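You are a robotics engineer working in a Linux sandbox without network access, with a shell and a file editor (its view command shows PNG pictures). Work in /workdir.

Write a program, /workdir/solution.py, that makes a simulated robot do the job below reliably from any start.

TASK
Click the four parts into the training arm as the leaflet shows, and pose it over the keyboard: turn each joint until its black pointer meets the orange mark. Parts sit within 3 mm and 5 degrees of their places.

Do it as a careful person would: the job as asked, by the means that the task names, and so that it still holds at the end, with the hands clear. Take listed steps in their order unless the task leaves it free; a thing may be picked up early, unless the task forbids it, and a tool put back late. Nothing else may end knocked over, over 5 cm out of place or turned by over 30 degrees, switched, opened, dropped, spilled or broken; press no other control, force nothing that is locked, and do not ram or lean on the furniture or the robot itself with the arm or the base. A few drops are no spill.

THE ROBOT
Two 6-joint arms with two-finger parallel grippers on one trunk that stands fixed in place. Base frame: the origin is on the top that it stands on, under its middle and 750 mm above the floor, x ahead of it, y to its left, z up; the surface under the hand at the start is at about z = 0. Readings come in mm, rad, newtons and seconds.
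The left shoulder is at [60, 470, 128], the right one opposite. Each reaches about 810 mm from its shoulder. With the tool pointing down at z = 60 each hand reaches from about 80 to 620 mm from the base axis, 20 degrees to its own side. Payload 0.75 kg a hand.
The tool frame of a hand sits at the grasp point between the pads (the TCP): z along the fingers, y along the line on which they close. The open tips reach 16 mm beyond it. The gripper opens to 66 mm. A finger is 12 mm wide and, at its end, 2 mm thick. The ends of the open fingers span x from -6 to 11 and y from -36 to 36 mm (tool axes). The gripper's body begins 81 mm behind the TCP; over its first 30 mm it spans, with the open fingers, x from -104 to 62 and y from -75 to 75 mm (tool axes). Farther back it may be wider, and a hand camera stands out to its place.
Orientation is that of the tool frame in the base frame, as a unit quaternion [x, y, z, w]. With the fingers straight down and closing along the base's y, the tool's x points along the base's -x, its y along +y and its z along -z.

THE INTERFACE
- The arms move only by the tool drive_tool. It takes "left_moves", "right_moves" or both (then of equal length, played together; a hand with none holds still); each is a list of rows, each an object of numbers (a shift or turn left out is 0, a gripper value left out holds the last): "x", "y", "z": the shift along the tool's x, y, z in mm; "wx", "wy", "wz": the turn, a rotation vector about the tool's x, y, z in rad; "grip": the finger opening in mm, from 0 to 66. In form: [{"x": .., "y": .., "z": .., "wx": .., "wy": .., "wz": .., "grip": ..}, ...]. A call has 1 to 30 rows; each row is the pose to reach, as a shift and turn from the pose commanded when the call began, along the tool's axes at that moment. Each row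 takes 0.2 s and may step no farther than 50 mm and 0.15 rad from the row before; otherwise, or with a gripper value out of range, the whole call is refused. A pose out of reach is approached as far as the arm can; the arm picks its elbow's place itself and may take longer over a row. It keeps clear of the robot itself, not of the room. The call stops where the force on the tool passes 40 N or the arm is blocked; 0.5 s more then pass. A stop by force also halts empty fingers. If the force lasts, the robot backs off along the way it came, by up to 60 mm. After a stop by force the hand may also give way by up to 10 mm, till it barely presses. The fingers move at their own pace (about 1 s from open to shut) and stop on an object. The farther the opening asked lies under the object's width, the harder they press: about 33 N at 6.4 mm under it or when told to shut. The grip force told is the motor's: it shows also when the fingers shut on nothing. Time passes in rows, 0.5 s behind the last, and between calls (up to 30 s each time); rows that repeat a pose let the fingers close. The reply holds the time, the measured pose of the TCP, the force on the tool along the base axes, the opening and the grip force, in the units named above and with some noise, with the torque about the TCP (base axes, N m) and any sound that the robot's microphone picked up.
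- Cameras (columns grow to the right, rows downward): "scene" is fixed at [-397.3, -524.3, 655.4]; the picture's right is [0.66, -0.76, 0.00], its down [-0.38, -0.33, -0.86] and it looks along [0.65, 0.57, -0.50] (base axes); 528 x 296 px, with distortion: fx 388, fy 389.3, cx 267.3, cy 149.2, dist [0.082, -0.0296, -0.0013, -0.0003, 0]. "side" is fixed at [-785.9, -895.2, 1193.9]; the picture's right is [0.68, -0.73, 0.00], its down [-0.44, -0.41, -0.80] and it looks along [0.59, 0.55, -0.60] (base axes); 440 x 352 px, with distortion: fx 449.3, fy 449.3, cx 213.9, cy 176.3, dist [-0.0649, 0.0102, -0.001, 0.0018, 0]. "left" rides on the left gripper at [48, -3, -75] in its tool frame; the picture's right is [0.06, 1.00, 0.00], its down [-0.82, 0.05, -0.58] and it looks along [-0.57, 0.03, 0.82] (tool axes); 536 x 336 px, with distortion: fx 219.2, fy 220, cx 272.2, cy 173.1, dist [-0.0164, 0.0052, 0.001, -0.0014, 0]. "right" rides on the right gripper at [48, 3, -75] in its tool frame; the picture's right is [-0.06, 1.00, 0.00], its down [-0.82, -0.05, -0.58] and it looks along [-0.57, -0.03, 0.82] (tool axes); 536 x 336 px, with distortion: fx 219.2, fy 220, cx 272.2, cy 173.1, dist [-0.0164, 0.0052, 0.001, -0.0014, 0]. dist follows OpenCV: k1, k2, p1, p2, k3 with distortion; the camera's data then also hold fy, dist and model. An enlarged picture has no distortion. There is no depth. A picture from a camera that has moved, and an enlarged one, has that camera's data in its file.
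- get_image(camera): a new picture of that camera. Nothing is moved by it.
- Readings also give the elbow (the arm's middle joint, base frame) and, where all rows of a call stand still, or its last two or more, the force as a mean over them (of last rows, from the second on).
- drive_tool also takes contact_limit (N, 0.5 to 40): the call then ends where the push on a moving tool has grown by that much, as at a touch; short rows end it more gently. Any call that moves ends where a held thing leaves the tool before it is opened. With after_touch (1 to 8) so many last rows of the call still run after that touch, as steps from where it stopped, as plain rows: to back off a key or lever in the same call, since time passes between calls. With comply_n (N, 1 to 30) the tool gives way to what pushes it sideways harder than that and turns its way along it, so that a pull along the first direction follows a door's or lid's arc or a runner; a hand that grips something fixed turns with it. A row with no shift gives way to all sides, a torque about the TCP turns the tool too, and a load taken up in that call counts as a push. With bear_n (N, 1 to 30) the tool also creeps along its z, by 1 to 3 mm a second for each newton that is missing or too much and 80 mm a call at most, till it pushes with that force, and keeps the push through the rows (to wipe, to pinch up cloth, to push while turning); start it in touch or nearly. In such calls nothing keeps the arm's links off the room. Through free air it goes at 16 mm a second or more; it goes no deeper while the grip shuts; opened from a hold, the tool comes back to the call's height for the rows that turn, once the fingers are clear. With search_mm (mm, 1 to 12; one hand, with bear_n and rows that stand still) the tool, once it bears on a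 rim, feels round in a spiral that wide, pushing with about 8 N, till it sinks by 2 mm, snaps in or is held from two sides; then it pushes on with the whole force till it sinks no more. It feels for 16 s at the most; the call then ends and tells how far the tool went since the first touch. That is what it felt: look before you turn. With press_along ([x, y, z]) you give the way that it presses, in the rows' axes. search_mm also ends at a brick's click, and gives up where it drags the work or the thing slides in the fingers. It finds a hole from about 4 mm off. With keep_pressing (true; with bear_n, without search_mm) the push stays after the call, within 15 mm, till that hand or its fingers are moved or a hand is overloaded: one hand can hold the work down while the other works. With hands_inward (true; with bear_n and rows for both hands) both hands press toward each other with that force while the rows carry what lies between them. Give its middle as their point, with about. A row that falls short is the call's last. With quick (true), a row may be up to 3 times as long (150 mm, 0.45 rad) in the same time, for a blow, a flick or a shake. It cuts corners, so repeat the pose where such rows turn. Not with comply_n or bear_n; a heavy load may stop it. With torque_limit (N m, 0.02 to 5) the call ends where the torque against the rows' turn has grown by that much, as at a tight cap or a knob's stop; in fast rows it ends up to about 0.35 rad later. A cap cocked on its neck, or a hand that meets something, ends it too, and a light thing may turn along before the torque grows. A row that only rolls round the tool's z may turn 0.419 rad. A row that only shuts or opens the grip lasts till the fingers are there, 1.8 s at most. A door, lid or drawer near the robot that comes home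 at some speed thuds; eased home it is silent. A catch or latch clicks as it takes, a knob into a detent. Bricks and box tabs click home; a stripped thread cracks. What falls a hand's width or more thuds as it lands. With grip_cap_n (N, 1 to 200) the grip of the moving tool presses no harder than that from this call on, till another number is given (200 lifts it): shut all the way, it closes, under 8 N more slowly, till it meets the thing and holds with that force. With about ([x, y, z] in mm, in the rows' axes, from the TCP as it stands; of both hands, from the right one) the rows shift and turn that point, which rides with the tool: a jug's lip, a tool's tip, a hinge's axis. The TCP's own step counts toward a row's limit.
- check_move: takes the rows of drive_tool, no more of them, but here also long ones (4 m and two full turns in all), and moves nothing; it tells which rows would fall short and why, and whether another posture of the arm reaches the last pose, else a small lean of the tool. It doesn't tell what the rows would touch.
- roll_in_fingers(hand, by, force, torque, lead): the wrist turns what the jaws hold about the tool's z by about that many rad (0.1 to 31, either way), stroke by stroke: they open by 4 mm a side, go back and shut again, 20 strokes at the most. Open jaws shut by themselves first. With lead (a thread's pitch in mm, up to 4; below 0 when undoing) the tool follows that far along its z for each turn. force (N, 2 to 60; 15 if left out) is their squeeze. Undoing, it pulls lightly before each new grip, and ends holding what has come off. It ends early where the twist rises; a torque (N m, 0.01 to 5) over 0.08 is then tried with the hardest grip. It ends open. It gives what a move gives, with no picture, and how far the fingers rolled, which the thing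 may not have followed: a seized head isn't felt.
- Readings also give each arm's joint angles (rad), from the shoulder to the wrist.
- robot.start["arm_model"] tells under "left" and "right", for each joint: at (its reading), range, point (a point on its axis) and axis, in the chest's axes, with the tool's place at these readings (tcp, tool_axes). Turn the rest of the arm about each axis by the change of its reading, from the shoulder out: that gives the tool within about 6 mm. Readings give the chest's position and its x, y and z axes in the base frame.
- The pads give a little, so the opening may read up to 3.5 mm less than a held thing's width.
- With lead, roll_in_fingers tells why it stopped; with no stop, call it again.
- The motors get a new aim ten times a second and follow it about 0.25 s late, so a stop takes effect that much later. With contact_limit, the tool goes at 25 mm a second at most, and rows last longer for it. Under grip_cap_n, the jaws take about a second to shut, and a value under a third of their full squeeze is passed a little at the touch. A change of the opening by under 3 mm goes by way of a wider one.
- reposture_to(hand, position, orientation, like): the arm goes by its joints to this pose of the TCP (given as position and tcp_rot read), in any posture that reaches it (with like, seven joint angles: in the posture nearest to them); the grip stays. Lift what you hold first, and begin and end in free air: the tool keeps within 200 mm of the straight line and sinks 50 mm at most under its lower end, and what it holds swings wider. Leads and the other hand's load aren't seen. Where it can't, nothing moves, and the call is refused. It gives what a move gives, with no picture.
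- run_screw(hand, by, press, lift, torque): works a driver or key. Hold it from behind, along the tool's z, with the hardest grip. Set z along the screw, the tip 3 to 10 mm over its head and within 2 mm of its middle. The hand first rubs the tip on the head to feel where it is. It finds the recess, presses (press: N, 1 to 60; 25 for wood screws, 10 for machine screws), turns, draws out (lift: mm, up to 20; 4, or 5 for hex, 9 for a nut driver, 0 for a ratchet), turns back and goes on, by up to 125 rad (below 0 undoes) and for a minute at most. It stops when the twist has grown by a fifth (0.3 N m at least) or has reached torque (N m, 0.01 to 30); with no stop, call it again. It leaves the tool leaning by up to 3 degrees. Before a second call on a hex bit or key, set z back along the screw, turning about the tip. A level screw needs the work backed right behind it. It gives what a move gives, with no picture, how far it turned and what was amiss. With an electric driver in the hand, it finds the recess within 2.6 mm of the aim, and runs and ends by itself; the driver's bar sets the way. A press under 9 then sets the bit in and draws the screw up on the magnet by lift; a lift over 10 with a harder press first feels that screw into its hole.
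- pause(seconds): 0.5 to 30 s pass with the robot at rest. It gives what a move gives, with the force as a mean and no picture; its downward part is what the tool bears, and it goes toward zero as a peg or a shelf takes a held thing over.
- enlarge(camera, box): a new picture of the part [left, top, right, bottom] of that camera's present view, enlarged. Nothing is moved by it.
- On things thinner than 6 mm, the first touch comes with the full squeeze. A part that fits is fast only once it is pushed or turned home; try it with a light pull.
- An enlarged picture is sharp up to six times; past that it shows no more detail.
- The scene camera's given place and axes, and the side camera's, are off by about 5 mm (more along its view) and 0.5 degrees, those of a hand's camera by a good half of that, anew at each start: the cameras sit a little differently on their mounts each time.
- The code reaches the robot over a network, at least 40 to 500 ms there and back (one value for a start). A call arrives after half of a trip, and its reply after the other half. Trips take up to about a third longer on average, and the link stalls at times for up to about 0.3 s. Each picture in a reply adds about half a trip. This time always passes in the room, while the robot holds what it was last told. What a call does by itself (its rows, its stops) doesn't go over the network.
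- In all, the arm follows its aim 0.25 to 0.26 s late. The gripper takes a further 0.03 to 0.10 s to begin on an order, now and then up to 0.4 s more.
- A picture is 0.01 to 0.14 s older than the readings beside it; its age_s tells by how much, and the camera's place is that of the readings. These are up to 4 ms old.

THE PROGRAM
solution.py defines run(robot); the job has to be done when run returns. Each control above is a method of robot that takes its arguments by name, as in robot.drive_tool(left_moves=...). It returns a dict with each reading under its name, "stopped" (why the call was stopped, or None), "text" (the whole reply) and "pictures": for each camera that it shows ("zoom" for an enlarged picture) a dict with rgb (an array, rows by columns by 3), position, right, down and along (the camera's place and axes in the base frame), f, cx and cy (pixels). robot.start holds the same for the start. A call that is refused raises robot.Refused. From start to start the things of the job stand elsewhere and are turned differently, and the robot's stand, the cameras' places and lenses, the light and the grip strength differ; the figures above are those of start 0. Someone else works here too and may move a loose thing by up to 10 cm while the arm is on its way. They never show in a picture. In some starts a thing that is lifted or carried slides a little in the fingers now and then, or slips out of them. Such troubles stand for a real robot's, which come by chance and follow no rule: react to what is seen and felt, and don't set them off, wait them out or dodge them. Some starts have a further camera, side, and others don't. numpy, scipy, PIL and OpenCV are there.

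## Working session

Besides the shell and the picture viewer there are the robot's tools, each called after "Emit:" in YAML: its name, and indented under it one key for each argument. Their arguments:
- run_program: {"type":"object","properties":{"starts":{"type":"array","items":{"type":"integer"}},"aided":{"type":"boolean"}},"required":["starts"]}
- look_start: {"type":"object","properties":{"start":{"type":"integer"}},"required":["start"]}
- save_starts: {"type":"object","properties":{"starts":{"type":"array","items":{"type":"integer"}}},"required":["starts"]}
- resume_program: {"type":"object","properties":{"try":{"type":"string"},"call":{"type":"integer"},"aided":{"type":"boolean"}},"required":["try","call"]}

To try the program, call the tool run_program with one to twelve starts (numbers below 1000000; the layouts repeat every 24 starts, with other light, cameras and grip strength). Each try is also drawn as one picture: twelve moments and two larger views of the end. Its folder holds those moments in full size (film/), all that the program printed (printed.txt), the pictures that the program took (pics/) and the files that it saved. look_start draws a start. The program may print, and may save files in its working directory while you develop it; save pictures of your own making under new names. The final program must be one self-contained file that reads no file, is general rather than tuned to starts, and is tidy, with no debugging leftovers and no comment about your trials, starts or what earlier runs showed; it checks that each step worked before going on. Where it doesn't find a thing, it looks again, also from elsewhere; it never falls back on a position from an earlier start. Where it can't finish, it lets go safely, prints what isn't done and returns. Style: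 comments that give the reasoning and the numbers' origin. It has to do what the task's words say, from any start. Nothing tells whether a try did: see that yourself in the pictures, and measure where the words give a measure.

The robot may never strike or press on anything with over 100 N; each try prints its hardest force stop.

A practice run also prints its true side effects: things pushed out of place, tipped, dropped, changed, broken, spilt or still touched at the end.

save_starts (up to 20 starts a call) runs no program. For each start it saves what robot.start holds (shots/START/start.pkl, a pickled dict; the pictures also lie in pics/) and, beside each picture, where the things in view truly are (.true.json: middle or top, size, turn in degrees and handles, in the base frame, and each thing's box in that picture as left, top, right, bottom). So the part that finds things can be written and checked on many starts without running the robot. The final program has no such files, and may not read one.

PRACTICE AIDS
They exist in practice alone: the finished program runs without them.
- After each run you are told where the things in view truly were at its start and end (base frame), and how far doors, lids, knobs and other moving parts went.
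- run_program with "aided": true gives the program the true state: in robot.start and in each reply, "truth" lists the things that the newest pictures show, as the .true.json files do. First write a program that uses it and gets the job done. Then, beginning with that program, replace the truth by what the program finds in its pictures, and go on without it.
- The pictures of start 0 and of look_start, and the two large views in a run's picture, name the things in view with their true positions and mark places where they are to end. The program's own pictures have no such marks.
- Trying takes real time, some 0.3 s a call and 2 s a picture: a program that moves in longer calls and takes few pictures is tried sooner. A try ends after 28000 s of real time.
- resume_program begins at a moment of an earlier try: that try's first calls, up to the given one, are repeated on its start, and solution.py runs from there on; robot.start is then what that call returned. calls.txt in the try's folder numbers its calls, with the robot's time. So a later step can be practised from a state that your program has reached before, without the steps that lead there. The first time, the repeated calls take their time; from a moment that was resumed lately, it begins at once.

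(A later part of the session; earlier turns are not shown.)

```bash
cd /workdir && cat src/35_parts.py src/50_hand.py; sed -n 135,228p src/70_job.py
```

```text
RACK = [Shape(block((-124.6, -34.5, 0), (124.6, 34.5, 17)), "plain"),
        Shape(apply(shift(100), lathe((8, 17), (8, 80))))]      # the tube that the stylus stands in
BASES = ("desk", "rack", "plate")       # what a loose part may lie on


def solids_of(name, shapes, pose):
    return [Solid(name, pose, shape.points.min(axis=0), shape.points.max(axis=0))
            for shape in shapes if shape.planes is not None]


class Part:
    """colour: the bright one that tells it from other things. middle: the height of what is looked at.
    rests: the ways it may lie. holds: where the fingertips go (a height on its axis, how far they
    reach past that, the frame whose y they close along, the width there).
    seat: its place on the plate or, if `on_end`, on the end piece. depth: how far it goes
    in. turns: the turns that leave it the same."""

    def __init__(self, name, shapes, colour, middle, rests, holds, on_end, seat, depth, turns, most_lean):
        self.name, self.shapes, self.colour, self.middle = name, shapes, colour, np.array([0, 0, middle])
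        self.on_end, self.seat, self.depth, self.most_lean = on_end, seat, depth, most_lean
        self.bases = BASES + ("keyboard",) * on_end         # only these parts are carried over it
        self.turns = [turn("z", degrees) for degrees in turns]
        self.skin = np.vstack([shape.points for shape in shapes])
        self.top = np.array([0, 0, self.skin[:, 2].max()])
        self.rests = [self.resting(rest) for rest in rests]
        grasps = [(shift(z=z) @ across @ turn("y", lean) @ turn("z", flip) @ shift(-TIP[0], 0, past - TIP[2]), width)
                  for z, past, across, width in holds for lean in range(0, 360, 5) for flip in (0, 180)]
        self.grasps, self.widths = map(np.array, zip(*grasps))
        self.points = np.vstack([list(product(*map(np.linspace, shape.points.min(axis=0), shape.points.max(axis=0),
                                                   (2, 2, 4)))) for shape in shapes if shape.planes is not None])
        self.pose = None        # where it was last seen lying
        self.lost = True        # it has to be looked for, near that pose first
        self.seated = self.clicked = False
        self.doubts = np.zeros(len(self.grasps))    # what a grasp costs extra, as when one like it has failed

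    def resting(self, turned):
        """Its pose when it is turned like this and lies on the desk with its middle over the origin."""
        pose = turned @ shift(*-self.middle)
        return shift(z=-apply(pose, self.skin)[:, 2].min()) @ pose

    def signs(self, rgb):
        """What gives it away from afar. The battery is mostly black, like much else here, and its
        stripe is two pixels wide, so that counts many times over."""
        if self.shapes[-1].planes is None:
            return 6 * likeness(rgb, "yellowish") + .3 * ramp(likeness(rgb, "black"), .15, .45)
        return likeness(rgb, self.colour)


def kit():
    """The four parts in the leaflet's order. Every socket leaves 0.5 mm a side."""
    upright, along_x, along_z = np.eye(4), turn("z", 90), turn("x", 90)
    all_round = [turn("z", degrees) for degrees in range(0, 180, 15)]
    radio = Part("radio receiver",
                 [Shape(block((-15, -7.9, 0), (15, 7.9, 34.5), 1.5), "green"),
                  Shape(lathe((2.7, 34.5), (1.9, 50)), "black")], "green", 18,
                 [upright, turn("x", 90), turn("y", 90)],
                 [(25, 6, along_x, 30), (18, 3, along_x, 30), (25, 5, upright, 16)],
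                 False, shift(-50, -42, PLATE_TOP - 12) @ turn("z", 90), 12, (0, 180), 42)
    battery = Part("battery pack",
                   [Shape(block((-24.8, -13.7, 0), (24.8, 13.7, 36.3), 1.6), "black")] +
                   [Shape(block((-24, y, 27.6), (24, y, 35))[:4], "yellow") for y in (-13.8, 13.8)], "yellow", 18,
                   [upright, turn("x", 90), turn("y", 90), turn("x", 180)],
                   [(25, 6, along_x, 50), (18, 5, along_x, 50), (18, 5, upright, 28), (18, 5, along_z, 36)],
                   False, shift(-50, 36, PLATE_TOP - 12) @ turn("z", 90), 12, (0, 180), 42)
    lamp = Part("signal lamp",
                [Shape(block((-5.9, -5.9, 0), (5.9, 5.9, 10), .6), "black"),
                 Shape(lathe((9.8, 10), (9.8, 18.4)), "black"),
                 Shape(lathe((8.9, 18.4), (8.9, 26.5), (8.5, 29.2), (5, 31)), "red")], "red", 18,
                [upright, turn("y", 90), turn("x", 180)], [(15.5, 3.5, across, 19.5) for across in all_round],
                True, shift(SOCKET_AT, 0, END_TOP - 10), 10, range(0, 360, 90), 16)
    stylus = Part("stylus",
                  [Shape(lathe((1.6, 0), (3.9, 9), (3.9, 60.7)), "any"),
                   Shape(lathe((7.54, 60.7), (7.54, 84.6), (7, 85.8)), "yellow")], "yellow", 73,
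                  [shift(z=0), turn("y", 86)], [(z, 3.5, across, 15) for z in (69, 77) for across in all_round],
                  True, shift(HOLE_AT, 0, END_TOP - 61.5), 61.5, range(0, 360, 30), 65)
    stylus.rests[0] = shift(z=20)       # it stands only in the rack's tube
    # The upper hold leaves less of the knob to slide on. It is for a stylus that lies flat, as the
    # hand can then lean by 45 degrees both at the desk and at the socket.
    stylus.doubts[len(stylus.doubts) // 2:] = 3
    return radio, battery, lamp, stylus


# ---------------------------------------------------------------------------------------------
# Moving a hand. Poses are true ones: the joints' readings, put right by their offsets.
# ---------------------------------------------------------------------------------------------

ROW_KEYS = ("x", "y", "z", "wx", "wy", "wz")


class Hand:
    def __init__(self, robot, name):
        self.robot, self.name, self.rng = robot, name, np.random.default_rng(0)
        start = robot.start
        self.told_shoulder = shift(*np.add(start["arm_model"][name]["point"][1], start["chest position"]))
        self.shoulder, self.offsets = self.told_shoulder, np.zeros(6)
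        self.spare = 15.                    # mm more room that it gets as long as it isn't calibrated
        self.gains = np.ones(3)             # the white balance of its camera
        # The arm's own pedestal and column, with the room that check_move shows the robot to keep round them.
        foot = shift(*self.shoulder[:2, 3]) @ turn("x", 90)
        self.foot = [Solid("foot", foot, (-r, 0, -r), (r, top, r), drum=True) for r, top in ((108, 88), (68, 198))]
        self.part = self.hold = self.width = None       # what it holds, its pose in tool axes and its width
        self.pushed = False                 # whether that has been pushed at a socket since it was taken
        self.snaps = 0                      # how many the microphone has heard
        self.note(start)
        self.lens = robot.get_image(camera=name)["pictures"][name]
        axes = Rotation.from_matrix(np.c_[self.lens["right"], self.lens["down"], self.lens["along"]])
        self.mount = self.told_mount = inv(self.read) @ frame(axes.as_matrix(), self.lens["position"])

    def note(self, reply):
        self.read = frame(Rotation.from_quat(reply[self.name + "_tcp_rot"]).as_matrix(),
                          reply[self.name + "_position"])
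        self.opening = reply[self.name + "_grip_width"]
        self.snaps += "snap" in reply.get("text", "")
        return reply

    @property
    def joints(self):
        return inverse(self.read, self.told_shoulder)[0] + self.offsets

    @property
    def pose(self):
        return forward(self.joints, self.shoulder)[0][0]

    def gaps(self, joints, solids, opening=None):
        balls = gripper_balls(self.opening if opening is None else opening)
        if self.part:
            balls = np.r_[balls, np.insert(apply(self.hold, self.part.points), 3, 1., axis=1)]
        return clearance(joints, self.shoulder, balls, solids + self.foot) - self.spare

    def room(self, poses, solids, opening=None):
        """The gap at each of these tool poses; far below 0 where the arm can't take it."""
        joints = inverse(poses, self.shoulder)
        room, able = np.full(len(joints), -100.), in_range(joints)
        if able.any():
            room[able] = self.gaps(joints[able], solids, opening)
        return room

    def bare(self):
        """The same hand without its load, to ask for its own room."""
        hand = copy(self)
        hand.part = None
        return hand

    def bulk(self):
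        """This arm as the other one has to keep clear of it."""
        _, elbow, wrist = forward(self.joints, self.shoulder)
        ends = np.r_[elbow, wrist, self.shoulder[None, :3, 3]]
        return [Solid("arm", self.pose, (-130, -100, -240), (90, 100, 30)),
                Solid("arm", np.eye(4), ends.min(axis=0) - 45, ends.max(axis=0) + 45)]

    def drive(self, joints, grip=None, **options):
        """One call through rows of true joint angles. The rows count from the present reading, so
        what the command is ahead of the soft arm stays as it is."""
        rows = []
        for T in forward(np.asarray(joints) - self.offsets, self.told_shoulder)[0]:
            rows.append(dict(zip(ROW_KEYS, map(float, unscrew(inv(self.read) @ T)))))
            if grip is not None:
                rows[-1]["grip"] = float(grip)
        try:
            reply = self.note(self.robot.drive_tool(**{self.name + "_moves": rows}, **options))
        except self.robot.Refused as refusal:
            raise Stuck("a move was refused: %s" % refusal)
        if reply["stopped"] and not options:
            raise Stuck("the %s arm was stopped: %s" % (self.name, reply["stopped"]))
        return reply

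    def follow(self, corners, grip=None):
        """Along a way in joint space, in calls that turn the tool by less than half a turn. False if
        the robot holds back on the way, as it does to keep clear of itself."""
        rows = [corners[0]]
        for corner in corners[1:]:
            for q in joint_line(rows[-1], corner, 4):
                mm, degrees = apart(*forward([rows[-1], q], self.shoulder)[0])
                if mm > 30 or degrees > 5.5:
                    rows.append(q)
            rows += [corner] * 2            # the arm follows late and would cut the corner
        for first in range(0, len(rows) - 1, 18):      # each call begins by catching up with the last one
            these = rows[first:first + 19]
            self.drive(these, grip)
            mm, degrees = apart(self.pose, forward(these[-1], self.shoulder)[0][0])
            if mm > 30 or degrees > 6:
                return False
        return True

    def go(self, goal, solids, grip=None):
        """Round the solids to a pose; False if there is no way."""
        joints, opening = inverse(goal, self.shoulder)[0], max(self.opening, grip or 0)
        way = in_range(joints) and find_way(self.joints, joints, lambda q: self.gaps(q, solids, opening), self.rng)
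        return bool(way) and self.follow(way, grip)

    def line(self, goal, step=20., grip=None, rest=0, **options):
        """Straight to a pose, `step` mm a row, then `rest` rows that stand still."""
        start = self.pose
        mm, degrees = apart(start, goal)
        count = min(int(max(mm / step, degrees / 5)) + 1, 30 - rest)
        poses = [between(start, goal, (k + 1) / count) for k in range(count)] + [goal] * rest
        return self.drive(inverse(poses, self.shoulder), grip, **options)

    def settle(self, goal, within=1.5, step=10., tries=4):
        """To a pose by the readings. Friction leaves the arm up to 5 mm short, so each call adds
        what is still missing."""
        for _ in range(tries):
            self.line(goal, step, rest=1)
            if apart(self.pose, goal)[0] < within:
                return

    def lower(self, point, goal, within=1., step=3.):
        """Bring a point of the tool down to a place, or till a part snaps in. The tool isn't turned,
        nor sent back up for less than 2.5 mm: either winds up the command against friction, which
        then lets go with a jump of about that size."""
        snaps = self.snaps
        for _ in range(12):
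            miss = goal - apply(self.pose, point)
            if self.snaps > snaps or norm(miss[:2]) < within and miss[2] > -within / 2:
                return
            self.line(shift(*miss[:2], miss[2] - np.clip(miss[2], 0, 2.5)) @ self.pose, step, rest=1)
        if norm(miss[:2]) > 5 or miss[2] < -7:
            raise Stuck("the hand doesn't get down to its place")

    def fingers(self, opening, **options):
        return self.note(self.robot.drive_tool(**{self.name + "_moves": [{"grip": float(opening)}] * 2}, **options))

    def picture(self, point, zoom):
        """An enlarged picture round a point."""
        seen = apply(inv(self.pose @ self.mount), point)
        size = np.array(self.lens["rgb"].shape[1::-1])
        half = size / zoom / 2
        middle = [self.lens["cx"], self.lens["cy"]] + self.lens["f"] * seen[:2] / max(seen[2], 1)
        middle = np.clip(middle, half, size - half)
        reply = self.robot.enlarge(camera=self.name, box=[float(v) for v in np.r_[middle - half, middle + half]])
        return Picture(reply["pictures"]["zoom"], self)
        costs = []
        for spin in part.turns:
            cost = self.grasp_costs(part, self.seat(part) @ shift(z=0 if part.on_end else -3) @ spin, 8, part.most_lean)
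            costs.append(cost + 4 * (1 - (part.seat @ spin @ part.grasps)[:, 0, 0]) * part.on_end)
        return np.array(costs)

    def stages(self, part):
        """Poses to set the part down in, at the four places on the desk that this hand and the left
        one can reach from the most sides, now and once the training arm is posed."""
        solids = [solid for solid in self.solids(part.name) + training_arm_solids(self.plate, self.marks)
                  if solid.name not in ("desk", "arm")]

        def openness(spot):
            tools = [pointing(spot + [0, 0, 32], yaw, lean) for yaw in range(0, 360, 45) for lean in (-45, 0, 45)]
            return min(np.clip(hand.room(tools, solids, 40), 0, 30).sum() for hand in {self.hand, self.left})

        spots = []
        grid = apply(self.plate, list(product(range(-100, 221, 30), range(-300, 200, 30), [0])))
        for spot in sorted(grid, key=openness, reverse=True):
            if len(spots) < 4 and all(norm(spot - other) > 55 for other in spots):
                spots.append(spot)
        rests = [rest for rest in part.rests[:2] if apply(rest, part.points)[:, 2].min() < 1]
        if abs(part.pose[2, 2]) < .2:       # as it lies now; a round part may have rolled to any turn
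            rests.append(part.resting(frame(part.pose[:3, :3])))
        poses = [shift(*spot) @ turn("z", yaw) @ rest for spot in spots for rest in rests for yaw in range(0, 360, 30)]
        gaps = [min(solid.distance(apply(pose, part.points)).min() for solid in solids) for pose in poses]
        return [pose for pose, gap in zip(poses, gaps) if gap >= min(8, max(gaps))]     # a stylus sticks far out

    def plan(self, part, aside):
        """The grasp to take now, and the pose in which to set the part down for a new grasp; None
        for that if it can go straight to its seat and isn't only to be set `aside`."""
        here = self.grasp_costs(part, part.pose) + part.doubts
        direct = onward = np.inf * (here + 1) if aside else self.seat_costs(part).min(axis=0)
        if (here + direct).min() < 9:
            return np.argmin(here + direct), None
        stages = self.stages(part)
        costs = np.array([self.grasp_costs(part, stage) for stage in stages])
        if aside:       # upright if it can be, and easy to take again when its turn comes
            then = self.marks if part.on_end else self.angles
            via = costs + [[2 * self.effort(part, stage, then) + 4 * (stage[2, 2] < .9)] for stage in stages]
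            onward = via.min(axis=0)
        else:
            for _ in range(3):      # each round allows one more setting down, at a cost of 4
                via = costs + 4 + (costs + part.doubts + onward).min(axis=1, keepdims=True)
                onward = np.minimum(direct, via.min(axis=0))
        k = np.argmin(here + onward)
        if here[k] + onward[k] == np.inf:
            part.lost = True        # a new look may show it a little differently
            raise Stuck("there is no room to take the %s" % part.name)
        return k, None if onward[k] == direct[k] else stages[np.argmin(via[:, k])]

    # ----- carrying -----

    def over(self, tool, opening=None):
        """The lowest pose straight over this one at which the hand and its load are out of the
        clutter and of whatever they reach into here."""
        solids, joints = self.solids(clutter=True), inverse(tool, self.hand.shoulder)
        solids = solids[-1:] + [solid for solid in solids if self.hand.gaps(joints, [solid], opening)[0] < 1]
        poses = [shift(z=z) @ tool for z in range(35, 100, 10)]
        return poses[np.argmax(np.minimum(self.hand.room(poses, solids, opening), 8))]

    def rise(self):
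        self.hand.line(self.over(self.hand.pose), 6)

    def pick(self, part, k):
        """Take the part with its grasp k; False if it isn't where it was seen any more."""
        hand, opening = self.hand, part.widths[k] + SPARE
        above = self.over(shift(z=-35) @ raised(part.pose @ part.grasps[k], 35), opening)
        self.go(above, opening)
        hand.settle(above, 3, tries=2)
        middle = apply(part.pose, part.middle)
        pose, share = self.refine([hand.picture(middle, 2.5)], part.name, part.shapes, part.pose, shift(*middle),
                                  (3, 3, .3, .3, .3, 1))
        if share < LIKELY or norm(apply(pose, part.middle) - middle) > 5:
            return False
        tool = pose @ part.grasps[k]
        hand.settle(raised(tool, 22), 2, 6, 3)
        for height, within in ((10, 2.), (0, 1.3)):
            hand.lower(TIP, apply(raised(tool, height), TIP), within)
        hand.fingers(0)
        if abs(hand.opening - part.widths[k] + 1.3) > 2.5:
            hand.fingers(opening)
            self.rise()
            return False
        hold = inv(hand.pose) @ pose
        hand.part, hand.hold = part, shift(y=-(hold @ part.grasps[k])[1, 3]) @ hold     # the fingers centre it
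        hand.width, hand.pushed, part.pose = hand.opening, False, pose
        self.rise()
        self.check_hold()
        return True

    def check_hold(self):
        """See how the part sits in the fingers. One picture tells depth only to about 3 mm, and a
        swing hardly at all, for the battery mirrors what lies ahead of it. So the hold is kept
```

```bash
cd /workdir && cat src/60_bench.py
```

```text
# ---------------------------------------------------------------------------------------------
# The bench: finding out where everything is, with the working hand's camera.
# ---------------------------------------------------------------------------------------------

# What a calibration solves for, and how far each may be off: the height (mm) and lean (rad) of the
# arm's root, five joints' offsets, the camera on its mount, the plate's x, y and heading (degrees).
CALIBRATION = np.r_[3, .006, .006, [.035] * 5, [3] * 3, [.004] * 3, 300, 300, 30]
# The share of a part's outline that has to show. Two or three close views show .55 or more of it,
# and the edges of other things pass for .4 at most. In a single view from above, the black battery
# mirrors the desk and shows as little as .4, and an outline that is 8 mm off finds under .3.
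FOUND, LIKELY = .47, .36
ARM_NAMES = ("turret", "upper link", "fore link", "end piece")


def viewpoint(point, distance, azimuth, tilt, upside_down):
    """The tool's pose for seeing a point 14 degrees off the tool's z, clear of the fingertips."""
    tool = pointing(point, azimuth + 180, 14 + tilt) if upside_down else pointing(point, azimuth, 14 - tilt)
    return tool @ shift(*-apply(shift(48, 0, -75) @ turn("y", -14), (0, 0, distance)))


class Bench:
    def __init__(self, robot):
        self.left, self.right = Hand(robot, "left"), Hand(robot, "right")
        self.hand, self.other = self.left, self.right
        self.parts = kit()
        self.plate = self.angles = self.marks = self.rack = None
        self.site = None        # the plate's pose at the start; the furniture stands round that
        self.end = None         # the end piece's pose, as last seen from close by
        self.overview = []

    def seat(self, part):
        return (self.end if part.on_end else self.plate) @ part.seat

    def placed(self):
        """The parts that aren't in the hand, each with its pose."""
        return [(part, self.seat(part) if part.seated else part.pose) for part in self.parts
                if part is not self.hand.part and (part.seated or not part.lost)]

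    def things(self):
        """Shapes and pose of all that has been seen, by name."""
        things = {part.name: (part.shapes, pose) for part, pose in self.placed()}
        things.update(zip(ARM_NAMES, zip(LINKS, link_frames(self.plate, self.angles)[:3] + (self.end,))))
        things["plate"] = PLATE_BODY, self.plate
        if self.rack is not None:
            things["rack"] = RACK, self.rack
        return things

    def solids(self, but=None, clutter=False):
        """What the arm keeps clear of. The clutter is a layer over the desk as high as a loose part
        may stand, for one can be moved at any time. At first it covers the folded training arm, and
        as long as the stylus isn't found, that in its tube."""
        solids = self.other.bulk()
        if self.angles is None:
            solids += furniture_solids(shift(170, 160)) + furniture_solids(shift(170, 260))
        else:
            solids += furniture_solids(self.site) + training_arm_solids(self.plate, self.angles)
            for name, (shapes, pose) in self.things().items():
                if name not in ARM_NAMES + ("plate", but):
                    solids += solids_of(name, shapes, pose)
        if clutter:
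            height = 270 if self.angles is None else 110 if self.parts[-1].lost else 55
            solids.append(Solid("clutter", np.eye(4), (30, -200, 0), (430, 380, height)))
        return solids

    def go(self, goal, grip=None):
        if not self.hand.go(goal, self.solids(clutter=True), grip):
            raise Stuck("there is no free way for the hand")

    def change_to(self, hand):
        """Work on with this hand; the one that has worked so far waits at its own side."""
        if hand is not self.hand:
            self.go(pointing((170, 400 if self.hand is self.left else -400, 300), 0))
            self.hand, self.other = self.other, self.hand

    def look(self, point, distance, zoom, tilt, unlike=(), azimuths=range(0, 360, 15)):
        """A picture of a point, at about this tilt from straight down, with nothing in the way and
        from another side than the pictures `unlike`."""
        hand, solids = self.hand, self.solids(clutter=True)
        options = list(product(distance * np.array([1, 1.25, 1.6, 2.1]), azimuths,
                               tilt + np.array([0, -10, 10, -20, -35]), (False, True)))
        poses = np.array([viewpoint(point, *option) for option in options])
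        far, _, tilts, _ = np.array(options).T
        eyes = (poses @ hand.mount)[:, :3, 3]
        cost = far / distance * 6 + np.abs(tilts - tilt) / 8
        cost += norm((inverse(poses, hand.shoulder) - hand.joints) * JOINT_REACH, axis=1) / 500
        for picture in unlike:
            before = picture.camera[:3, 3] - point
            cost += 8 * ramp((eyes - point) @ before / far / norm(before), .5, 1) ** 2
        round_it = point + lathe((12, 0))[::9]
        rays = round_it + np.linspace(.05, .9, 30)[:, None, None, None] * (eyes[:, None] - round_it)
        blocked = [(solid.distance(rays) < 0).any(axis=0) for solid in solids[:-1] if solid.distance(point) > 0
                   and solid.name != "desk"]
        cost += 12 * np.any(blocked, axis=0).mean(axis=1)
        able = hand.room(poses, solids, 66) > 22
        for rank, k in enumerate(np.flatnonzero(able)[np.argsort(cost[able])]):
            if rank in (0, 1, 2, 4, 8, 16, 32, 64) and hand.go(poses[k], solids, 66):   # the next best is much the same
                return hand.picture(point, zoom)
        raise Stuck("the camera can't get a view")

    def refine(self, pictures, name, shapes, pose, pivot, spread, reaches=(16, 8, 4, 2, 2)):
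        """A thing's pose fitted to the pictures, and the share of its outline that was found.
        `spread` is how far it may be off, in mm and degrees about the frame `pivot`."""
        others = [(unsought(others), at) for other, (others, at) in self.things().items() if other != name]

        def moved(x):
            return pivot @ screw(x) @ inv(pivot) @ pose

        x, share = fit(lambda x: [(picture, picture.facing([(shapes, moved(x))] + others)) for picture in pictures],
                       np.zeros(6), np.r_[spread[:3], np.radians(spread[3:])], reaches)
        return moved(x), share

    # ----- the robot's own errors, and the training arm -----

    def adopt(self, x):
        """Take over the numbers of a calibration, and the training arm's angles if they follow."""
        hand = self.hand
        hand.shoulder = hand.told_shoulder @ screw([0, 0, x[0], x[1], x[2], 0])
        hand.offsets, hand.mount = np.r_[0, x[3:8]], hand.told_mount @ screw(x[8:14])
        plate = shift(*x[14:16]) @ turn("z", x[16])
        if hand is self.left:
            self.plate = self.site = plate
        else:       # the left hand's measures stand, so the right arm's root is moved to agree with them
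            hand.shoulder = self.plate @ inv(plate) @ hand.shoulder
        if len(x) > 17:
            self.set_angles(x[17:])

    def set_angles(self, angles):
        self.angles, self.end = np.array(angles, float), link_frames(self.plate, angles)[3]

    @contextmanager
    def supposing(self, angles):
        """For a while, take the training arm to have these angles."""
        known = self.angles, self.end
        self.set_angles(angles)
        try:
            yield
        finally:
            self.angles, self.end = known

    def calibrate(self, pictures, x):
        """The hand's readings are off by up to 25 mm, nearly all of it from steady offsets of the
        joints. The plate and the hand's own fingers, seen from many sides, give these."""
        pictures = [copy(picture) for picture in pictures]
        for picture in pictures:
            picture.riders = [(finger_shapes(picture.opening, "black"), np.eye(4))]

        def scene(x):
            self.adopt(x)
            things = [(PLATE, self.plate)] + (list(self.things().values()) if len(x) > 17 else [])
            return [(picture, picture.facing(things)) for picture in pictures]

        x, share = fit(scene, x, np.r_[CALIBRATION, [5] * 4][:len(x)], (16, 8, 4, 2, 2), np.r_[np.zeros(14), x[14:]])
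        self.adopt(x)
        return x, share

    def find_plate(self):
        """From high above the training arm: pictures of its white plate, and a first calibration."""
        guess = shift(200, 200) if self.plate is None else self.plate
        pictures, sightings, aim = [], [], apply(guess, (0, 0, PLATE_TOP))
        free = np.eye(17)[np.r_[:8, 14:17]]     # the sightings are too rough to tell about the camera's mount

        def corners_in(picture, plate):
            return picture.project(apply(inv(picture.camera) @ plate, PLATE[0].points))

        def misses(x):
            self.adopt(x @ free)
            off = [corners_in(picture, self.plate) - pixels for picture, pixels in sightings]
            return np.r_[np.ravel(off) / 3, x[:8] / CALIBRATION[:8]]

        for _ in range(12):
            pictures.append(self.look(aim, 420, 1.3, 30, pictures[-4:]))
            cells, white, count = desk_map(pictures[-1:], [], PLATE_TOP, lambda rgb: likeness(rgb, "white"))
            white = ramp(white / np.percentile(white[count > 0], 99), .3, .55)
            plate, merit = find_slab(cells, (white - .4) * count * (cells[..., 1] > -50), (75, 75), range(-30, 31, 3))
            # The white links hide part of the plate; under .3 of merit they may have misled the search.
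            # Dull light or parts in its sockets lower the merit too, so less will do as the views add up.
            needed = min(.3, .34 - .01 * len(pictures))
            if merit > needed and (not sightings or norm(apply(plate, (0, 0, PLATE_TOP)) - aim) < 90):
                aim = apply(plate, (0, 0, PLATE_TOP))
                sightings.append((pictures[-1], corners_in(pictures[-1], plate)))
            if len(sightings) >= 2 and len(pictures) >= 4:
                x = least_squares(misses, np.r_[np.zeros(8), aim[:2], 0], x_scale=free @ CALIBRATION, loss="soft_l1").x
                x, share = self.calibrate(pictures, x @ free)
                if share > .65:         # .8 when it is right; a fit that has caught on wrong edges gives .5
                    self.hand.spare, self.hand.gains = 0., self.white_balance(pictures)
                    return pictures, x
                self.adopt(np.r_[np.zeros(14), guess[:2, 3], heading(guess)])
        raise Stuck("the training arm's plate isn't to be seen")

    def white_balance(self, pictures):
        """The gains that give the plate the slightly warm white for which `likeness` is made."""
        spots = apply(self.plate, list(product(range(-70, 71, 5), range(-70, 71, 5), [PLATE_TOP])))
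        rgb = np.vstack([picture.sample(picture.project(apply(inv(picture.camera), [spots])))[0]
                         for picture in pictures])
        rgb = rgb[likeness(rgb, "white") > .4]
        burnt_out = rgb.max(axis=1) > max(252, np.percentile(rgb.max(axis=1), 10))
        white = np.median(rgb[~burnt_out], axis=0)
        return self.hand.gains * [1.03, 1, .94] * white[1] / white

    def rough_angles(self, pictures):
        """To 7.5 degrees, the angles at which balls round the purple bodies take in the most purple
        pixels for their size: first without the end piece, then with it for the best 300."""
        balls = [(0, (0, 0, 34), 36), (1, (0, 0, 0), 28), (2, (0, 0, 0), 28), (3, (0, 0, 0), 28),
                 (3, (54, 0, 0), 19), (3, (84, 0, 0), 19)]

        def ranked(options, balls):
            links = np.array([link_frames(self.plate, angles) for angles in options])
            merit = np.zeros(len(options))
            for picture in pictures:
                pixels = 5 * np.argwhere(likeness(picture.rgb[::5, ::5], "purple") > .5)[:, ::-1]
                rays = np.c_[(pixels - picture.centre) / picture.f, np.ones(len(pixels))]
                rays /= norm(rays, axis=1, keepdims=True)
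                taken = False
                for link, point, radius in balls:
                    at = apply(inv(picture.camera), links[:, link, :3] @ np.r_[point, 1])
                    squared = np.sum(at ** 2, axis=1)
                    taken = taken | (squared[:, None] - (at @ rays.T) ** 2 < radius ** 2)
                    merit -= .2 * np.pi * (radius * picture.f / 5) ** 2 / squared / (len(rays) + 30)
                merit += taken.sum(axis=1) / (len(rays) + 30)
            return [options[k] for k in np.argsort(-merit)]

        steps = [np.arange(low, high + 1, 7.5) for low, high in SCALES]
        options = ranked(list(product(*steps[:3], [0])), balls[:4])[:300]
        return ranked([angles[:3] + (wrist,) for angles in options for wrist in steps[3]], balls)[0]

    def fit_angles(self, pictures, angles):
        """The training arm's angles from a guess; True if the pictures bear them out."""
        def scene(angles):
            self.set_angles(angles)
            things = [(shapes if name in ARM_NAMES[1:] else unsought(shapes), pose)
                      for name, (shapes, pose) in self.things().items()]
            return [(picture, picture.facing(things)) for picture in pictures]

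        before = self.angles, self.end
        angles, share = fit(scene, angles, [4] * 4, (24, 16, 8, 4, 2, 2))
        self.set_angles(angles)
        if share < .45:         # the dials hide a third of the purple outline; a wrong pose finds under .4
            self.angles, self.end = before
        return share >= .45

    def read_mark(self, joint, pictures):
        """The angle at which a joint's pointer would lie on the middle of the orange mark, or None.
        The pointer is on the link's back end; a drum has a dial on each face."""
        degrees = np.arange(SCALES[joint][0] - 12, SCALES[joint][1] + 12.1)
        links = [link_frames(self.plate, np.where(np.arange(4) == joint, d, self.angles))[joint] for d in degrees]
        pointer = list(product((-18, -20.5), (-16.2, 16.2), [0]) if joint else
                       product((-41, -43.5), [0], [PLATE_TOP + .2]))
        points = np.array([apply(link, pointer) for link in links])
        orange = shown = 0
        for picture in pictures:
            eye = apply(inv(links[0]), picture.camera[:3, 3])
            square_on = (eye[1 if joint else 2] / norm(eye)) ** 4
            like, shows = picture.colour_at(points, "orange", self.things().values())
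            orange, shown = orange + square_on * like.sum(axis=1), shown + square_on * shows.sum(axis=1)
        orange /= np.maximum(shown, .3)
        orange = np.maximum(orange - .3, 0) * (np.abs(degrees - degrees[orange.argmax()]) < 20)
        if np.count_nonzero(orange) < 9:
            return None
        mark = orange @ degrees / orange.sum()
        return 15. * round(mark / 15) if abs(mark - 15 * round(mark / 15)) < 3.5 else mark       # on a tick

    def dial_view(self, joint, unlike):
        """A close picture of a joint's dial."""
        link = link_frames(self.plate, self.angles)[joint]
        if joint == 0:
            return self.look(apply(link, (-25, 0, PLATE_TOP)), 260, 2, 40, unlike)
        sides = [self.angles[0] + side + off for side in (-90, 90) for off in range(-45, 46, 15)]
        return self.look(link[:3, 3], 210, 2.2, 55, unlike, sides)

    def get_bearings(self):
        """Calibrate, get the right arm out of the way, and read the training arm's angles and marks."""
        self.left.line(shift(z=max(320 - self.left.pose[2, 3], 0)) @ self.left.pose, grip=66)
        pictures, x = self.find_plate()
        most = len(pictures) + 4
        while not self.fit_angles(pictures, self.rough_angles(pictures)):
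            if len(pictures) == most:
                raise Stuck("the training arm's pose can't be made out")
            pictures.append(self.look(apply(self.plate, (0, 0, 100)), 380, 1.3, 40, pictures))
            x, _ = self.calibrate(pictures, x)
        x, _ = self.calibrate(pictures, np.r_[x, self.angles])
        if self.right.pose[1, 3] > -300:
            self.hand, self.other = self.right, self.left
            self.change_to(self.left)
        close = []
        for tilt in (25, 45, 30, 50):
            close.append(self.look(apply(self.plate, (-10, 0, PLATE_TOP)), 290, 2, tilt, close))
        x, _ = self.calibrate(pictures + close, x)
        for attempt in range(3):
            close += [self.dial_view(joint, close[-1:]) for joint in range(4)]
            x, share = self.calibrate(pictures + close, x)
            self.marks = [self.read_mark(joint, close) for joint in range(4)]
            if share > .7 and None not in self.marks:
                self.marks = np.array(self.marks)
                return
        raise Stuck("the training arm's pose or its marks can't be made out")

    def calibrate_right(self, part):
        """The right hand only fetches a part that the left can't reach. It is calibrated by what
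        the left has measured: the plate, the rack and that part."""
        pictures, x = self.find_plate()
        for point in list(apply(self.rack, [(-60, 0, 17), (40, 0, 17)])) + [apply(part.pose, part.middle)] * 3:
            pictures.append(self.look(point, 260, 1.5, 35, pictures[-2:]))
            with self.supposing(self.angles):
                x, _ = self.calibrate(pictures, np.r_[x[:17], self.angles])

    def see_plate(self):
        """The plate stands only by its weight: after a mishap, see whether it has been dragged."""
        pictures = []
        for tilt in (25, 45):
            pictures.append(self.look(apply(self.plate, (-10, 0, PLATE_TOP)), 290, 2, tilt, pictures))
        plate, share = self.refine(pictures, "plate", PLATE, self.plate, self.plate, (8, 8, .01, .01, .01, 4),
                                   (32, 24, 16, 8, 4, 2, 2))
        if share > .55 and np.any(np.greater(apart(plate, self.plate), (1.5, .7))):    # more than two views err by
            self.plate = plate
            self.set_angles(self.angles)

    def see_arm(self):
        """Measure the training arm's angles anew; search for them if they aren't near the last ones."""
        pictures, middle = [], apply(link_frames(self.plate, self.angles)[2], (100, 0, 0))
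        for attempt in range(3):
            for tilt in (50, 40):
                pictures.append(self.look(middle, 270, 1.6, tilt, pictures))
            if self.fit_angles(pictures, self.angles) or self.fit_angles(pictures, self.rough_angles(pictures)):
                return
        raise Stuck("the training arm's pose can't be made out")

    # ----- the rack and the loose parts -----

    def hiders(self, but, bases):
        return [([Shape(block(-solid.half - 2, solid.half + 2))], solid.pose) for solid in self.solids(but)
                if solid.name not in bases]

    def survey(self, keyboard):
        """Pictures of all the free desk round the plate, of the keyboard too if asked, and from them
        the rack's pose."""
        earlier, self.overview = self.overview, []
        aims = [(150, 90), (150, -100), (130, -260), (-50, -270), (-70, -130), (-40, 110)]
        for k, (x, y) in enumerate(aims + [(320, 120), (320, -80)] * keyboard):
            unlike = self.overview[-1:] + earlier[k:k + 1]
            self.overview.append(self.look(apply(self.plate, (x, y, 0)), 380, 1.5, 25, unlike))
        cells, grey, count = desk_map(self.overview, self.hiders(None, BASES), 17, lambda rgb: likeness(rgb, "plain"))
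        rack, _ = find_slab(cells, (grey - .5) * (count > 0), (125, 35), range(-90, 90, 3))
        tube = [(100, 0, z) for z in range(45, 80, 5)]
        rack = max((rack, rack @ turn("z", 180)), key=lambda pose: sum(
            picture.colour_at(apply(pose, tube), "plain")[0].sum() +
            3 * picture.colour_at(apply(pose @ shift(z=25), tube), "yellow")[0].sum() for picture in self.overview))
        rack, share = self.refine(self.overview, "rack", RACK, rack, rack, (4, 4, .1, .1, .1, 3), (8, 4, 2))
        if share > .5:
            self.rack = rack

    def likely_places(self, part):
        """Spots of the survey that stand out from their surroundings as the part would, best first."""
        places, hiders = [], self.hiders(part.name, part.bases)
        for height in {round(apply(rest, part.middle)[2] / 15) * 15 + 5 for rest in part.rests}:
            cells, signs, count = desk_map(self.overview, hiders, height, part.signs)
            seen = np.float32(count > 0)
            near, round_it = (cv2.GaussianBlur(signs * seen, (0, 0), mm / CELL) /
                              (cv2.GaussianBlur(seen, (0, 0), mm / CELL) + .15) for mm in (8, 25))
            merit = (near - round_it) * np.minimum(count, 2) / 2
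            peaks = (merit == cv2.dilate(merit, np.ones((15, 15)))) & (merit > .03)
            places += zip(merit[peaks], cells[peaks])
        places = [place for _, place in sorted(places, key=lambda pair: -pair[0])]
        return [place for k, place in enumerate(places) if all(norm((place - p)[:2]) > 30 for p in places[:k])][:4]

    def fit_part(self, part, pictures, pose, spread, pivot=None):
        """Like refine; an outline doesn't count unless the part's bright colour is where it belongs.
        Close views agree only to a mm, which is several pixels, so each may be that far off."""
        pivot = shift(*apply(pose, part.middle)) if pivot is None else pivot
        pose, share = self.refine(pictures, part.name, part.shapes, pose, pivot, spread)
        singly = [self.refine([picture], part.name, part.shapes, pose, pivot, [.2] * 3 + [.01] * 3, (4, 2))[1]
                  for picture in pictures]
        share = max(share, np.mean(singly))
        bright = [shape.points.mean(axis=0) + (x, 0, 0) for shape in part.shapes if shape.colour == part.colour
                  for x in (-5, 0, 5)]
        seen = max(picture.colour_at(apply(pose, bright), part.colour)[0].max() for picture in pictures)
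        return pose, share if seen > .4 else share / 2

    def identify(self, part, place):
        """Look for the part at a place from close by; True if it is there."""
        pictures = []
        for tilt in (35, 50):
            pictures.append(self.look(place, 180, 2.6, tilt, pictures))
        # The heights: the desk, a pocket of the rack, a socket of the plate, the rack, the plate or the keys.
        shifts = np.array(list(product(np.arange(-30, 31, 1.5), np.arange(-30, 31, 1.5), (0, 7, 14, 17, 26))))
        under = shifts + place * [1, 1, 0] - [0, 0, 1]
        bases = [solid for solid in self.solids() if solid.name in part.bases]
        shifts = shifts[np.any([solid.distance(under) < 0 for solid in bases], axis=0)]

        def fitted(lie, tilt, doubt=0.):
            poses = [shift(*place[:2]) @ turn("z", yaw) @ lie for yaw in range(0, 360, 12)]
            resting = match(pictures, part.shapes, poses, part.middle, shifts)
            pose, share = self.fit_part(part, pictures, resting, (4, 4, 2, tilt, tilt, 8))
            # Seen from one side, a box fits in two lies; the wrong one has to float or sink for that.
            afloat = abs(apply(pose, part.middle)[2] - apply(resting, part.middle)[2])
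            return share - doubt - .04 * max(afloat - 1.5 - 20 * doubt, 0), pose, share - doubt, tilt

        fits = [fitted(rest, 1 if rest[2, 2] > .9 else 4) for rest in part.rests]
        if .2 < max(found[0] for found in fits) < .6:       # after a fall it may lean on an edge
            fits += [fitted(part.resting(turn(axis, lean)), 10, .15)
                     for axis in "xy" for lean in (10, 25, 45, 68, 115, 140)]
        _, pose, share, tilt = max(fits, key=lambda found: found[0])
        if share < LIKELY:
            return False
        # A low view shows the foot, whose turn counts for the lamp; three starts cover a quarter turn.
        pictures.append(self.look(apply(pose, part.middle), 150, 3.5, 60, pictures))
        pose, share = best_fit(self.fit_part(part, pictures, pose @ turn("z", spin), (2, 2, 2, tilt, tilt, 10))
                               for spin in (0, 30, -30))
        if part.name == "stylus" and pose[2, 2] < .5:       # it is round: count it as lying the way it is set down
            pose = pose @ turn("z", np.degrees(np.arctan2(-pose[2, 1], -pose[2, 0])))
        if share > FOUND:
            part.pose, part.lost = pose, False
        return share > FOUND

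    def find(self, part):
        """Look for a lost part where it last was, or under that; then survey anew and follow the hints."""
        if part.pose is not None:
            place, standing = apply(part.pose, part.middle), apply(part.rests[0], part.middle)
            if self.identify(part, np.r_[place[:2], min(place[2], standing[2] + PLATE_TOP)]):
                return
        for attempt in range(3):
            if attempt or part.pose is not None or not self.overview:
                self.survey(keyboard=part.on_end and part.pose is not None)
            if self.rack is not None and any(self.identify(part, place) for place in self.likely_places(part)):
                return
        raise Stuck("the %s isn't to be found" % part.name)
```

```bash
cd /workdir && cat src/*.py > solution.py && python3 -m py_compile solution.py && cp -r src src_070 && cp solution.py final_070.py && grep -n "print\|open(\|truth\|pickle\|import" solution.py; python3 -m pyflakes solution.py 2>&1 | head; wc solution.py
```

```text
13:from contextlib import contextmanager, suppress
14:from copy import copy
15:from itertools import product
17:import cv2
18:import numpy as np
19:from scipy.optimize import least_squares
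20:from scipy.spatial import ConvexHull
21:from scipy.spatial.transform import Rotation
1791:                    return print("Not done: %s (%s)." % ("; ".join(step[0] for step in steps[k:]), trouble))
1792:    print("Done.")
python3.13: No module named pyflakes
 1792 12423 97510 solution.py
```

Emit:
run_program:
  starts: [3012,3013,3014,3015,3016,3017,3018,3019,3020,3021,3022,3023]
  aided: false

```text
start 3012: the program ran to its end; ended at 837 s after 446 calls; force stops 0; side effects: none; picture: runs/070_start3012/film.png
truly, at the start (base frame, mm): battery pack middle [112.0, -49.0, 18.0], turned -81.0 degrees; radio receiver middle [388.0, 10.0, 25.0], turned 36.0 degrees; signal lamp middle [371.0, 241.0, 16.0], turned -49.0 degrees; stylus middle [330.0, 55.0, 63.0], turned 0.0 degrees; training arm elbow middle [192.0, 274.0, 166.0], turned to 45.0 degrees (shut -75.0, open 45.0); training arm shoulder middle [192.0, 210.0, 196.0], turned to 0.0 degrees (shut -30.0, open 75.0); training arm wrist middle [192.0, 348.0, 145.0], turned to -45.0 degrees (shut -75.0, open 75.0); left mouse button middle [322.0, -44.0, 23.0], slid to -0.0 (shut 0.0, open 1.0); scroll wheel middle [325.0, -59.0, 22.0], turned to -0.0 degrees (shut 0.0, open 360.0); right mouse button middle [318.0, -73.0, 23.0], slid to -0.0 (shut 0.0, open 1.0); mouse middle [295.0, -55.0, 18.0], turned -98.0 degrees; usb stick middle [372.0, -192.0, 154.0], turned -177.0 degrees; arm kit rack middle [230.0, 55.0, 40.0], turned 0.0 degrees; computer power button middle [387.0, -197.0, 317.0], slid to -0.0 (shut 0.0, open 1.0); eject button middle [388.0, -222.0, 255.0], slid to -0.0 (shut 0.0, open 1.0); training arm turret middle [192.0, 210.0, 68.0], turned to 90.0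 degrees (shut -45.0, open 135.0)
truly, at the end (base frame, mm): battery pack middle [120.0, 246.0, 32.0], turned 90.0 degrees; radio receiver middle [120.0, 168.0, 39.0], turned -90.0 degrees; signal lamp middle [465.0, 284.0, 146.0], turned 16.0 degrees; stylus middle [492.0, 291.0, 123.0], turned -175.0 degrees; training arm wrist middle [464.0, 283.0, 130.0], turned to -15.0 degrees (shut -75.0, open 75.0); training arm elbow middle [385.0, 262.0, 140.0], turned to -44.5 degrees (shut -75.0, open 45.0); training arm shoulder middle [273.0, 232.0, 148.0], turned to 60.4 degrees (shut -30.0, open 75.0); training arm leaflet middle [265.0, -285.0, 115.0], turned -90.0 degrees; left alt key middle [461.0, 356.0, 20.0], slid to -0.0 (shut 0.0, open 4.0); letter x key middle [480.0, 350.0, 22.0], slid to -0.0 (shut 0.0, open 4.0); letter z key middle [480.0, 369.0, 22.0], slid to -0.0 (shut 0.0, open 4.0); letter c key middle [481.0, 331.0, 22.0], slid to -0.0 (shut 0.0, open 4.0); left system key middle [460.0, 380.0, 20.0], slid to -0.0 (shut 0.0, open 4.0); letter s key middle [499.0, 360.0, 23.0], slid to -0.0 (shut 0.0, open 4.0); monitor screen middle [697.0, 251.0, 215.0], turned to 10.4 degrees (shut -5.0, open 22.0); letter d key middle [499.0, 340.0, 23.0], slid to -0.0 (shut 0.0, open 4.0)
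truly, parts that move: training arm elbow turns from -75 (shut) to 45 (open) degrees: 45 at the start, -45 to 45 on the way, -44.5 at the end; training arm shoulder turns from -30 (shut) to 75 (open) degrees: 0 at the start, 0 to 60.4 on the way, 60.4 at the end; training arm wrist turns from -75 (shut) to 75 (open) degrees: -45 at the start, -45.5 to -15 on the way, -15 at the end; left mouse button slides from 0 (shut) to 1 (open) mm: -0 at the start, -0 to -0 on the way, -0 at the end; scroll wheel turns from 0 (shut) to 360 (open) degrees: -0 at the start, -0 to -0 on the way, -0 at the end; right mouse button slides from 0 (shut) to 1 (open) mm: -0 at the start, -0 to -0 on the way, -0 at the end; computer power button slides from 0 (shut) to 1 (open) mm: -0 at the start, -0 to -0 on the way, -0 at the end; eject button slides from 0 (shut) to 1 (open) mm: -0 at the start, -0 to -0 on the way, -0 at the end
Done.

start 3013: the simulator could not run this start; take another

start 3014: the program ran to its end; ended at 929 s after 443 calls; force stops 0; side effects: none; picture: runs/070_start3014/film.png
truly, at the start (base frame, mm): battery pack middle [107.0, -43.0, 14.0], turned -4.0 degrees; radio receiver middle [318.0, 191.0, 25.0], turned 45.0 degrees; signal lamp middle [389.0, 38.0, 16.0], turned -140.0 degrees; stylus middle [320.0, 37.0, 63.0], turned 0.0 degrees; training arm elbow middle [192.0, 274.0, 166.0], turned to 45.0 degrees (shut -75.0, open 45.0); usb stick middle [372.0, -192.0, 154.0], turned -177.0 degrees; training arm shoulder middle [192.0, 210.0, 196.0], turned to 0.0 degrees (shut -30.0, open 75.0); training arm wrist middle [192.0, 348.0, 145.0], turned to -45.0 degrees (shut -75.0, open 75.0); left mouse button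 middle [322.0, -44.0, 23.0], slid to -0.0 (shut 0.0, open 1.0); scroll wheel middle [325.0, -59.0, 22.0], turned to -0.0 degrees (shut 0.0, open 360.0); right mouse button middle [318.0, -73.0, 23.0], slid to -0.0 (shut 0.0, open 1.0); disc tray middle [451.0, -214.0, 262.0], slid to 0.0 (shut 0.0, open 130.0); mouse middle [295.0, -55.0, 18.0], turned -98.0 degrees; keypad point key middle [469.0, 21.0, 20.0], slid to -0.0 (shut 0.0, open 4.0); keypad enter key middle [479.0, 2.0, 21.0], slid to -0.0 (shut 0.0, open 4.0); keypad zero key middle [468.0, 49.0, 20.0], slid to -0.0 (shut 0.0, open 4.0)
truly, at the end (base frame, mm): battery pack middle [120.0, 246.0, 32.0], turned 90.0 degrees; radio receiver middle [120.0, 168.0, 39.0], turned -91.0 degrees; signal lamp middle [465.0, 283.0, 145.0], turned -165.0 degrees; stylus middle [492.0, 290.0, 122.0], turned -174.0 degrees; training arm shoulder middle [273.0, 231.0, 147.0], turned to 60.6 degrees (shut -30.0, open 75.0); training arm elbow middle [385.0, 261.0, 139.0], turned to -44.5 degrees (shut -75.0, open 45.0); training arm wrist middle [464.0, 282.0, 129.0], turned to -14.8 degrees (shut -75.0, open 75.0); training arm turret middle [192.0, 210.0, 68.0], turned to 14.9 degrees (shut -45.0, open 135.0); training arm leaflet middle [265.0, -285.0, 115.0], turned -90.0 degrees; usb stick middle [278.0, -421.0, 8.0], turned -114.0 degrees; training arm middle [170.0, 210.0, 13.0], turned -90.0 degrees; space key middle [462.0, 290.0, 20.0], slid to -0.0 (shut 0.0, open 4.0); right alt key middle [464.0, 223.0, 20.0], slid to -0.0 (shut 0.0, open 4.0); right system key middle [465.0, 199.0, 20.0], slid to -0.0 (shut 0.0, open 4.0); usb stick middle [330.0, -441.0, 8.0], turned -22.0 degrees; letter n key middle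 [482.0, 273.0, 22.0], slid to -0.0 (shut 0.0, open 4.0)
truly, parts that move: training arm elbow turns from -75 (shut) to 45 (open) degrees: 45 at the start, -44.8 to 45 on the way, -44.5 at the end; training arm shoulder turns from -30 (shut) to 75 (open) degrees: 0 at the start, 0 to 60.6 on the way, 60.6 at the end; training arm wrist turns from -75 (shut) to 75 (open) degrees: -45 at the start, -45.3 to -14.8 on the way, -14.8 at the end; left mouse button slides from 0 (shut) to 1 (open) mm: -0 at the start, -0 to -0 on the way, -0 at the end; scroll wheel turns from 0 (shut) to 360 (open) degrees: -0 at the start, -0 to -0 on the way, -0 at the end; right mouse button slides from 0 (shut) to 1 (open) mm: -0 at the start, -0 to -0 on the way, -0 at the end; disc tray slides from 0 (shut) to 130 (open) mm: 0 at the start, 0 to 0 on the way, 0 at the end; keypad point key slides from 0 (shut) to 4 (open) mm: -0 at the start, -0 to -0 on the way, -0 at the end
Done.

start 3015: the program ran to its end; ended at 860 s after 451 calls; force stops 0; side effects: none; picture: runs/070_start3015/film.png
truly, at the start (base frame, mm): battery pack middle [113.0, -106.0, 18.0], turned -2.0 degrees; radio receiver middle [205.0, 52.0, 25.0], turned 166.0 degrees; signal lamp middle [373.0, 150.0, 16.0], turned 106.0 degrees; stylus middle [344.0, -1.0, 63.0], turned -1.0 degrees; training arm elbow middle [192.0, 224.0, 166.0], turned to 45.0 degrees (shut -75.0, open 45.0); training arm wrist middle [192.0, 298.0, 145.0], turned to -45.0 degrees (shut -75.0, open 75.0); training arm shoulder middle [192.0, 160.0, 196.0], turned to 0.0 degrees (shut -30.0, open 75.0); usb stick middle [372.0, -242.0, 154.0], turned -177.0 degrees; left mouse button middle [322.0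, -94.0, 23.0], slid to -0.0 (shut 0.0, open 1.0); scroll wheel middle [325.0, -109.0, 22.0], turned to -0.0 degrees (shut 0.0, open 360.0); right mouse button middle [318.0, -123.0, 23.0], slid to -0.0 (shut 0.0, open 1.0); mouse middle [295.0, -105.0, 18.0], turned -98.0 degrees; training arm turret middle [192.0, 160.0, 68.0], turned to 90.0 degrees (shut -45.0, open 135.0); disc tray middle [451.0, -264.0, 262.0], slid to 0.0 (shut 0.0, open 130.0); keypad point key middle [469.0, -29.0, 20.0], slid to -0.0 (shut 0.0, open 4.0); keypad enter key middle [479.0, -48.0, 21.0], slid to -0.0 (shut 0.0, open 4.0)
truly, at the end (base frame, mm): battery pack middle [120.0, 196.0, 32.0], turned 90.0 degrees; radio receiver middle [120.0, 118.0, 39.0], turned 89.0 degrees; signal lamp middle [465.0, 234.0, 146.0], turned -75.0 degrees; stylus middle [492.0, 241.0, 122.0], turned 114.0 degrees; training arm elbow middle [385.0, 212.0, 139.0], turned to -44.5 degrees (shut -75.0, open 45.0); training arm shoulder middle [273.0, 182.0, 147.0], turned to 60.5 degrees (shut -30.0, open 75.0); training arm wrist middle [464.0, 234.0, 130.0], turned to -14.8 degrees (shut -75.0, open 75.0); training arm leaflet middle [265.0, -335.0, 115.0], turned -90.0 degrees; training arm turret middle [192.0, 160.0, 68.0], turned to 15.2 degrees (shut -45.0, open 135.0); left alt key middle [461.0, 306.0, 20.0], slid to -0.0 (shut 0.0, open 4.0); disc tray middle [451.0, -264.0, 262.0], slid to 0.0 (shut 0.0, open 130.0); left system key middle [460.0, 330.0, 20.0], slid to -0.0 (shut 0.0, open 4.0); space key middle [462.0, 240.0, 20.0], slid to -0.0 (shut 0.0, open 4.0); left control key middle [460.0, 356.0, 20.0], slid to -0.0 (shut 0.0, open 4.0); fan lead middle [328.0, 438.0, 19.0];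 letter x key middle [480.0, 300.0, 22.0], slid to -0.0 (shut 0.0, open 4.0)
truly, parts that move: training arm elbow turns from -75 (shut) to 45 (open) degrees: 45 at the start, -45 to 45 on the way, -44.5 at the end; training arm wrist turns from -75 (shut) to 75 (open) degrees: -45 at the start, -45.3 to -14.8 on the way, -14.8 at the end; training arm shoulder turns from -30 (shut) to 75 (open) degrees: 0 at the start, 0 to 60.5 on the way, 60.5 at the end; left mouse button slides from 0 (shut) to 1 (open) mm: -0 at the start, -0 to -0 on the way, -0 at the end; scroll wheel turns from 0 (shut) to 360 (open) degrees: -0 at the start, -0 to -0 on the way, -0 at the end; right mouse button slides from 0 (shut) to 1 (open) mm: -0 at the start, -0 to -0 on the way, -0 at the end; training arm turret turns from -45 (shut) to 135 (open) degrees: 90 at the start, 15.2 to 90.8 on the way, 15.2 at the end; disc tray slides from 0 (shut) to 130 (open) mm: 0 at the start, 0 to 0 on the way, 0 at the end
Done.

start 3016: the program ran to its end; ended at 922 s after 471 calls; force stops 0; side effects: none; picture: runs/070_start3016/film.png
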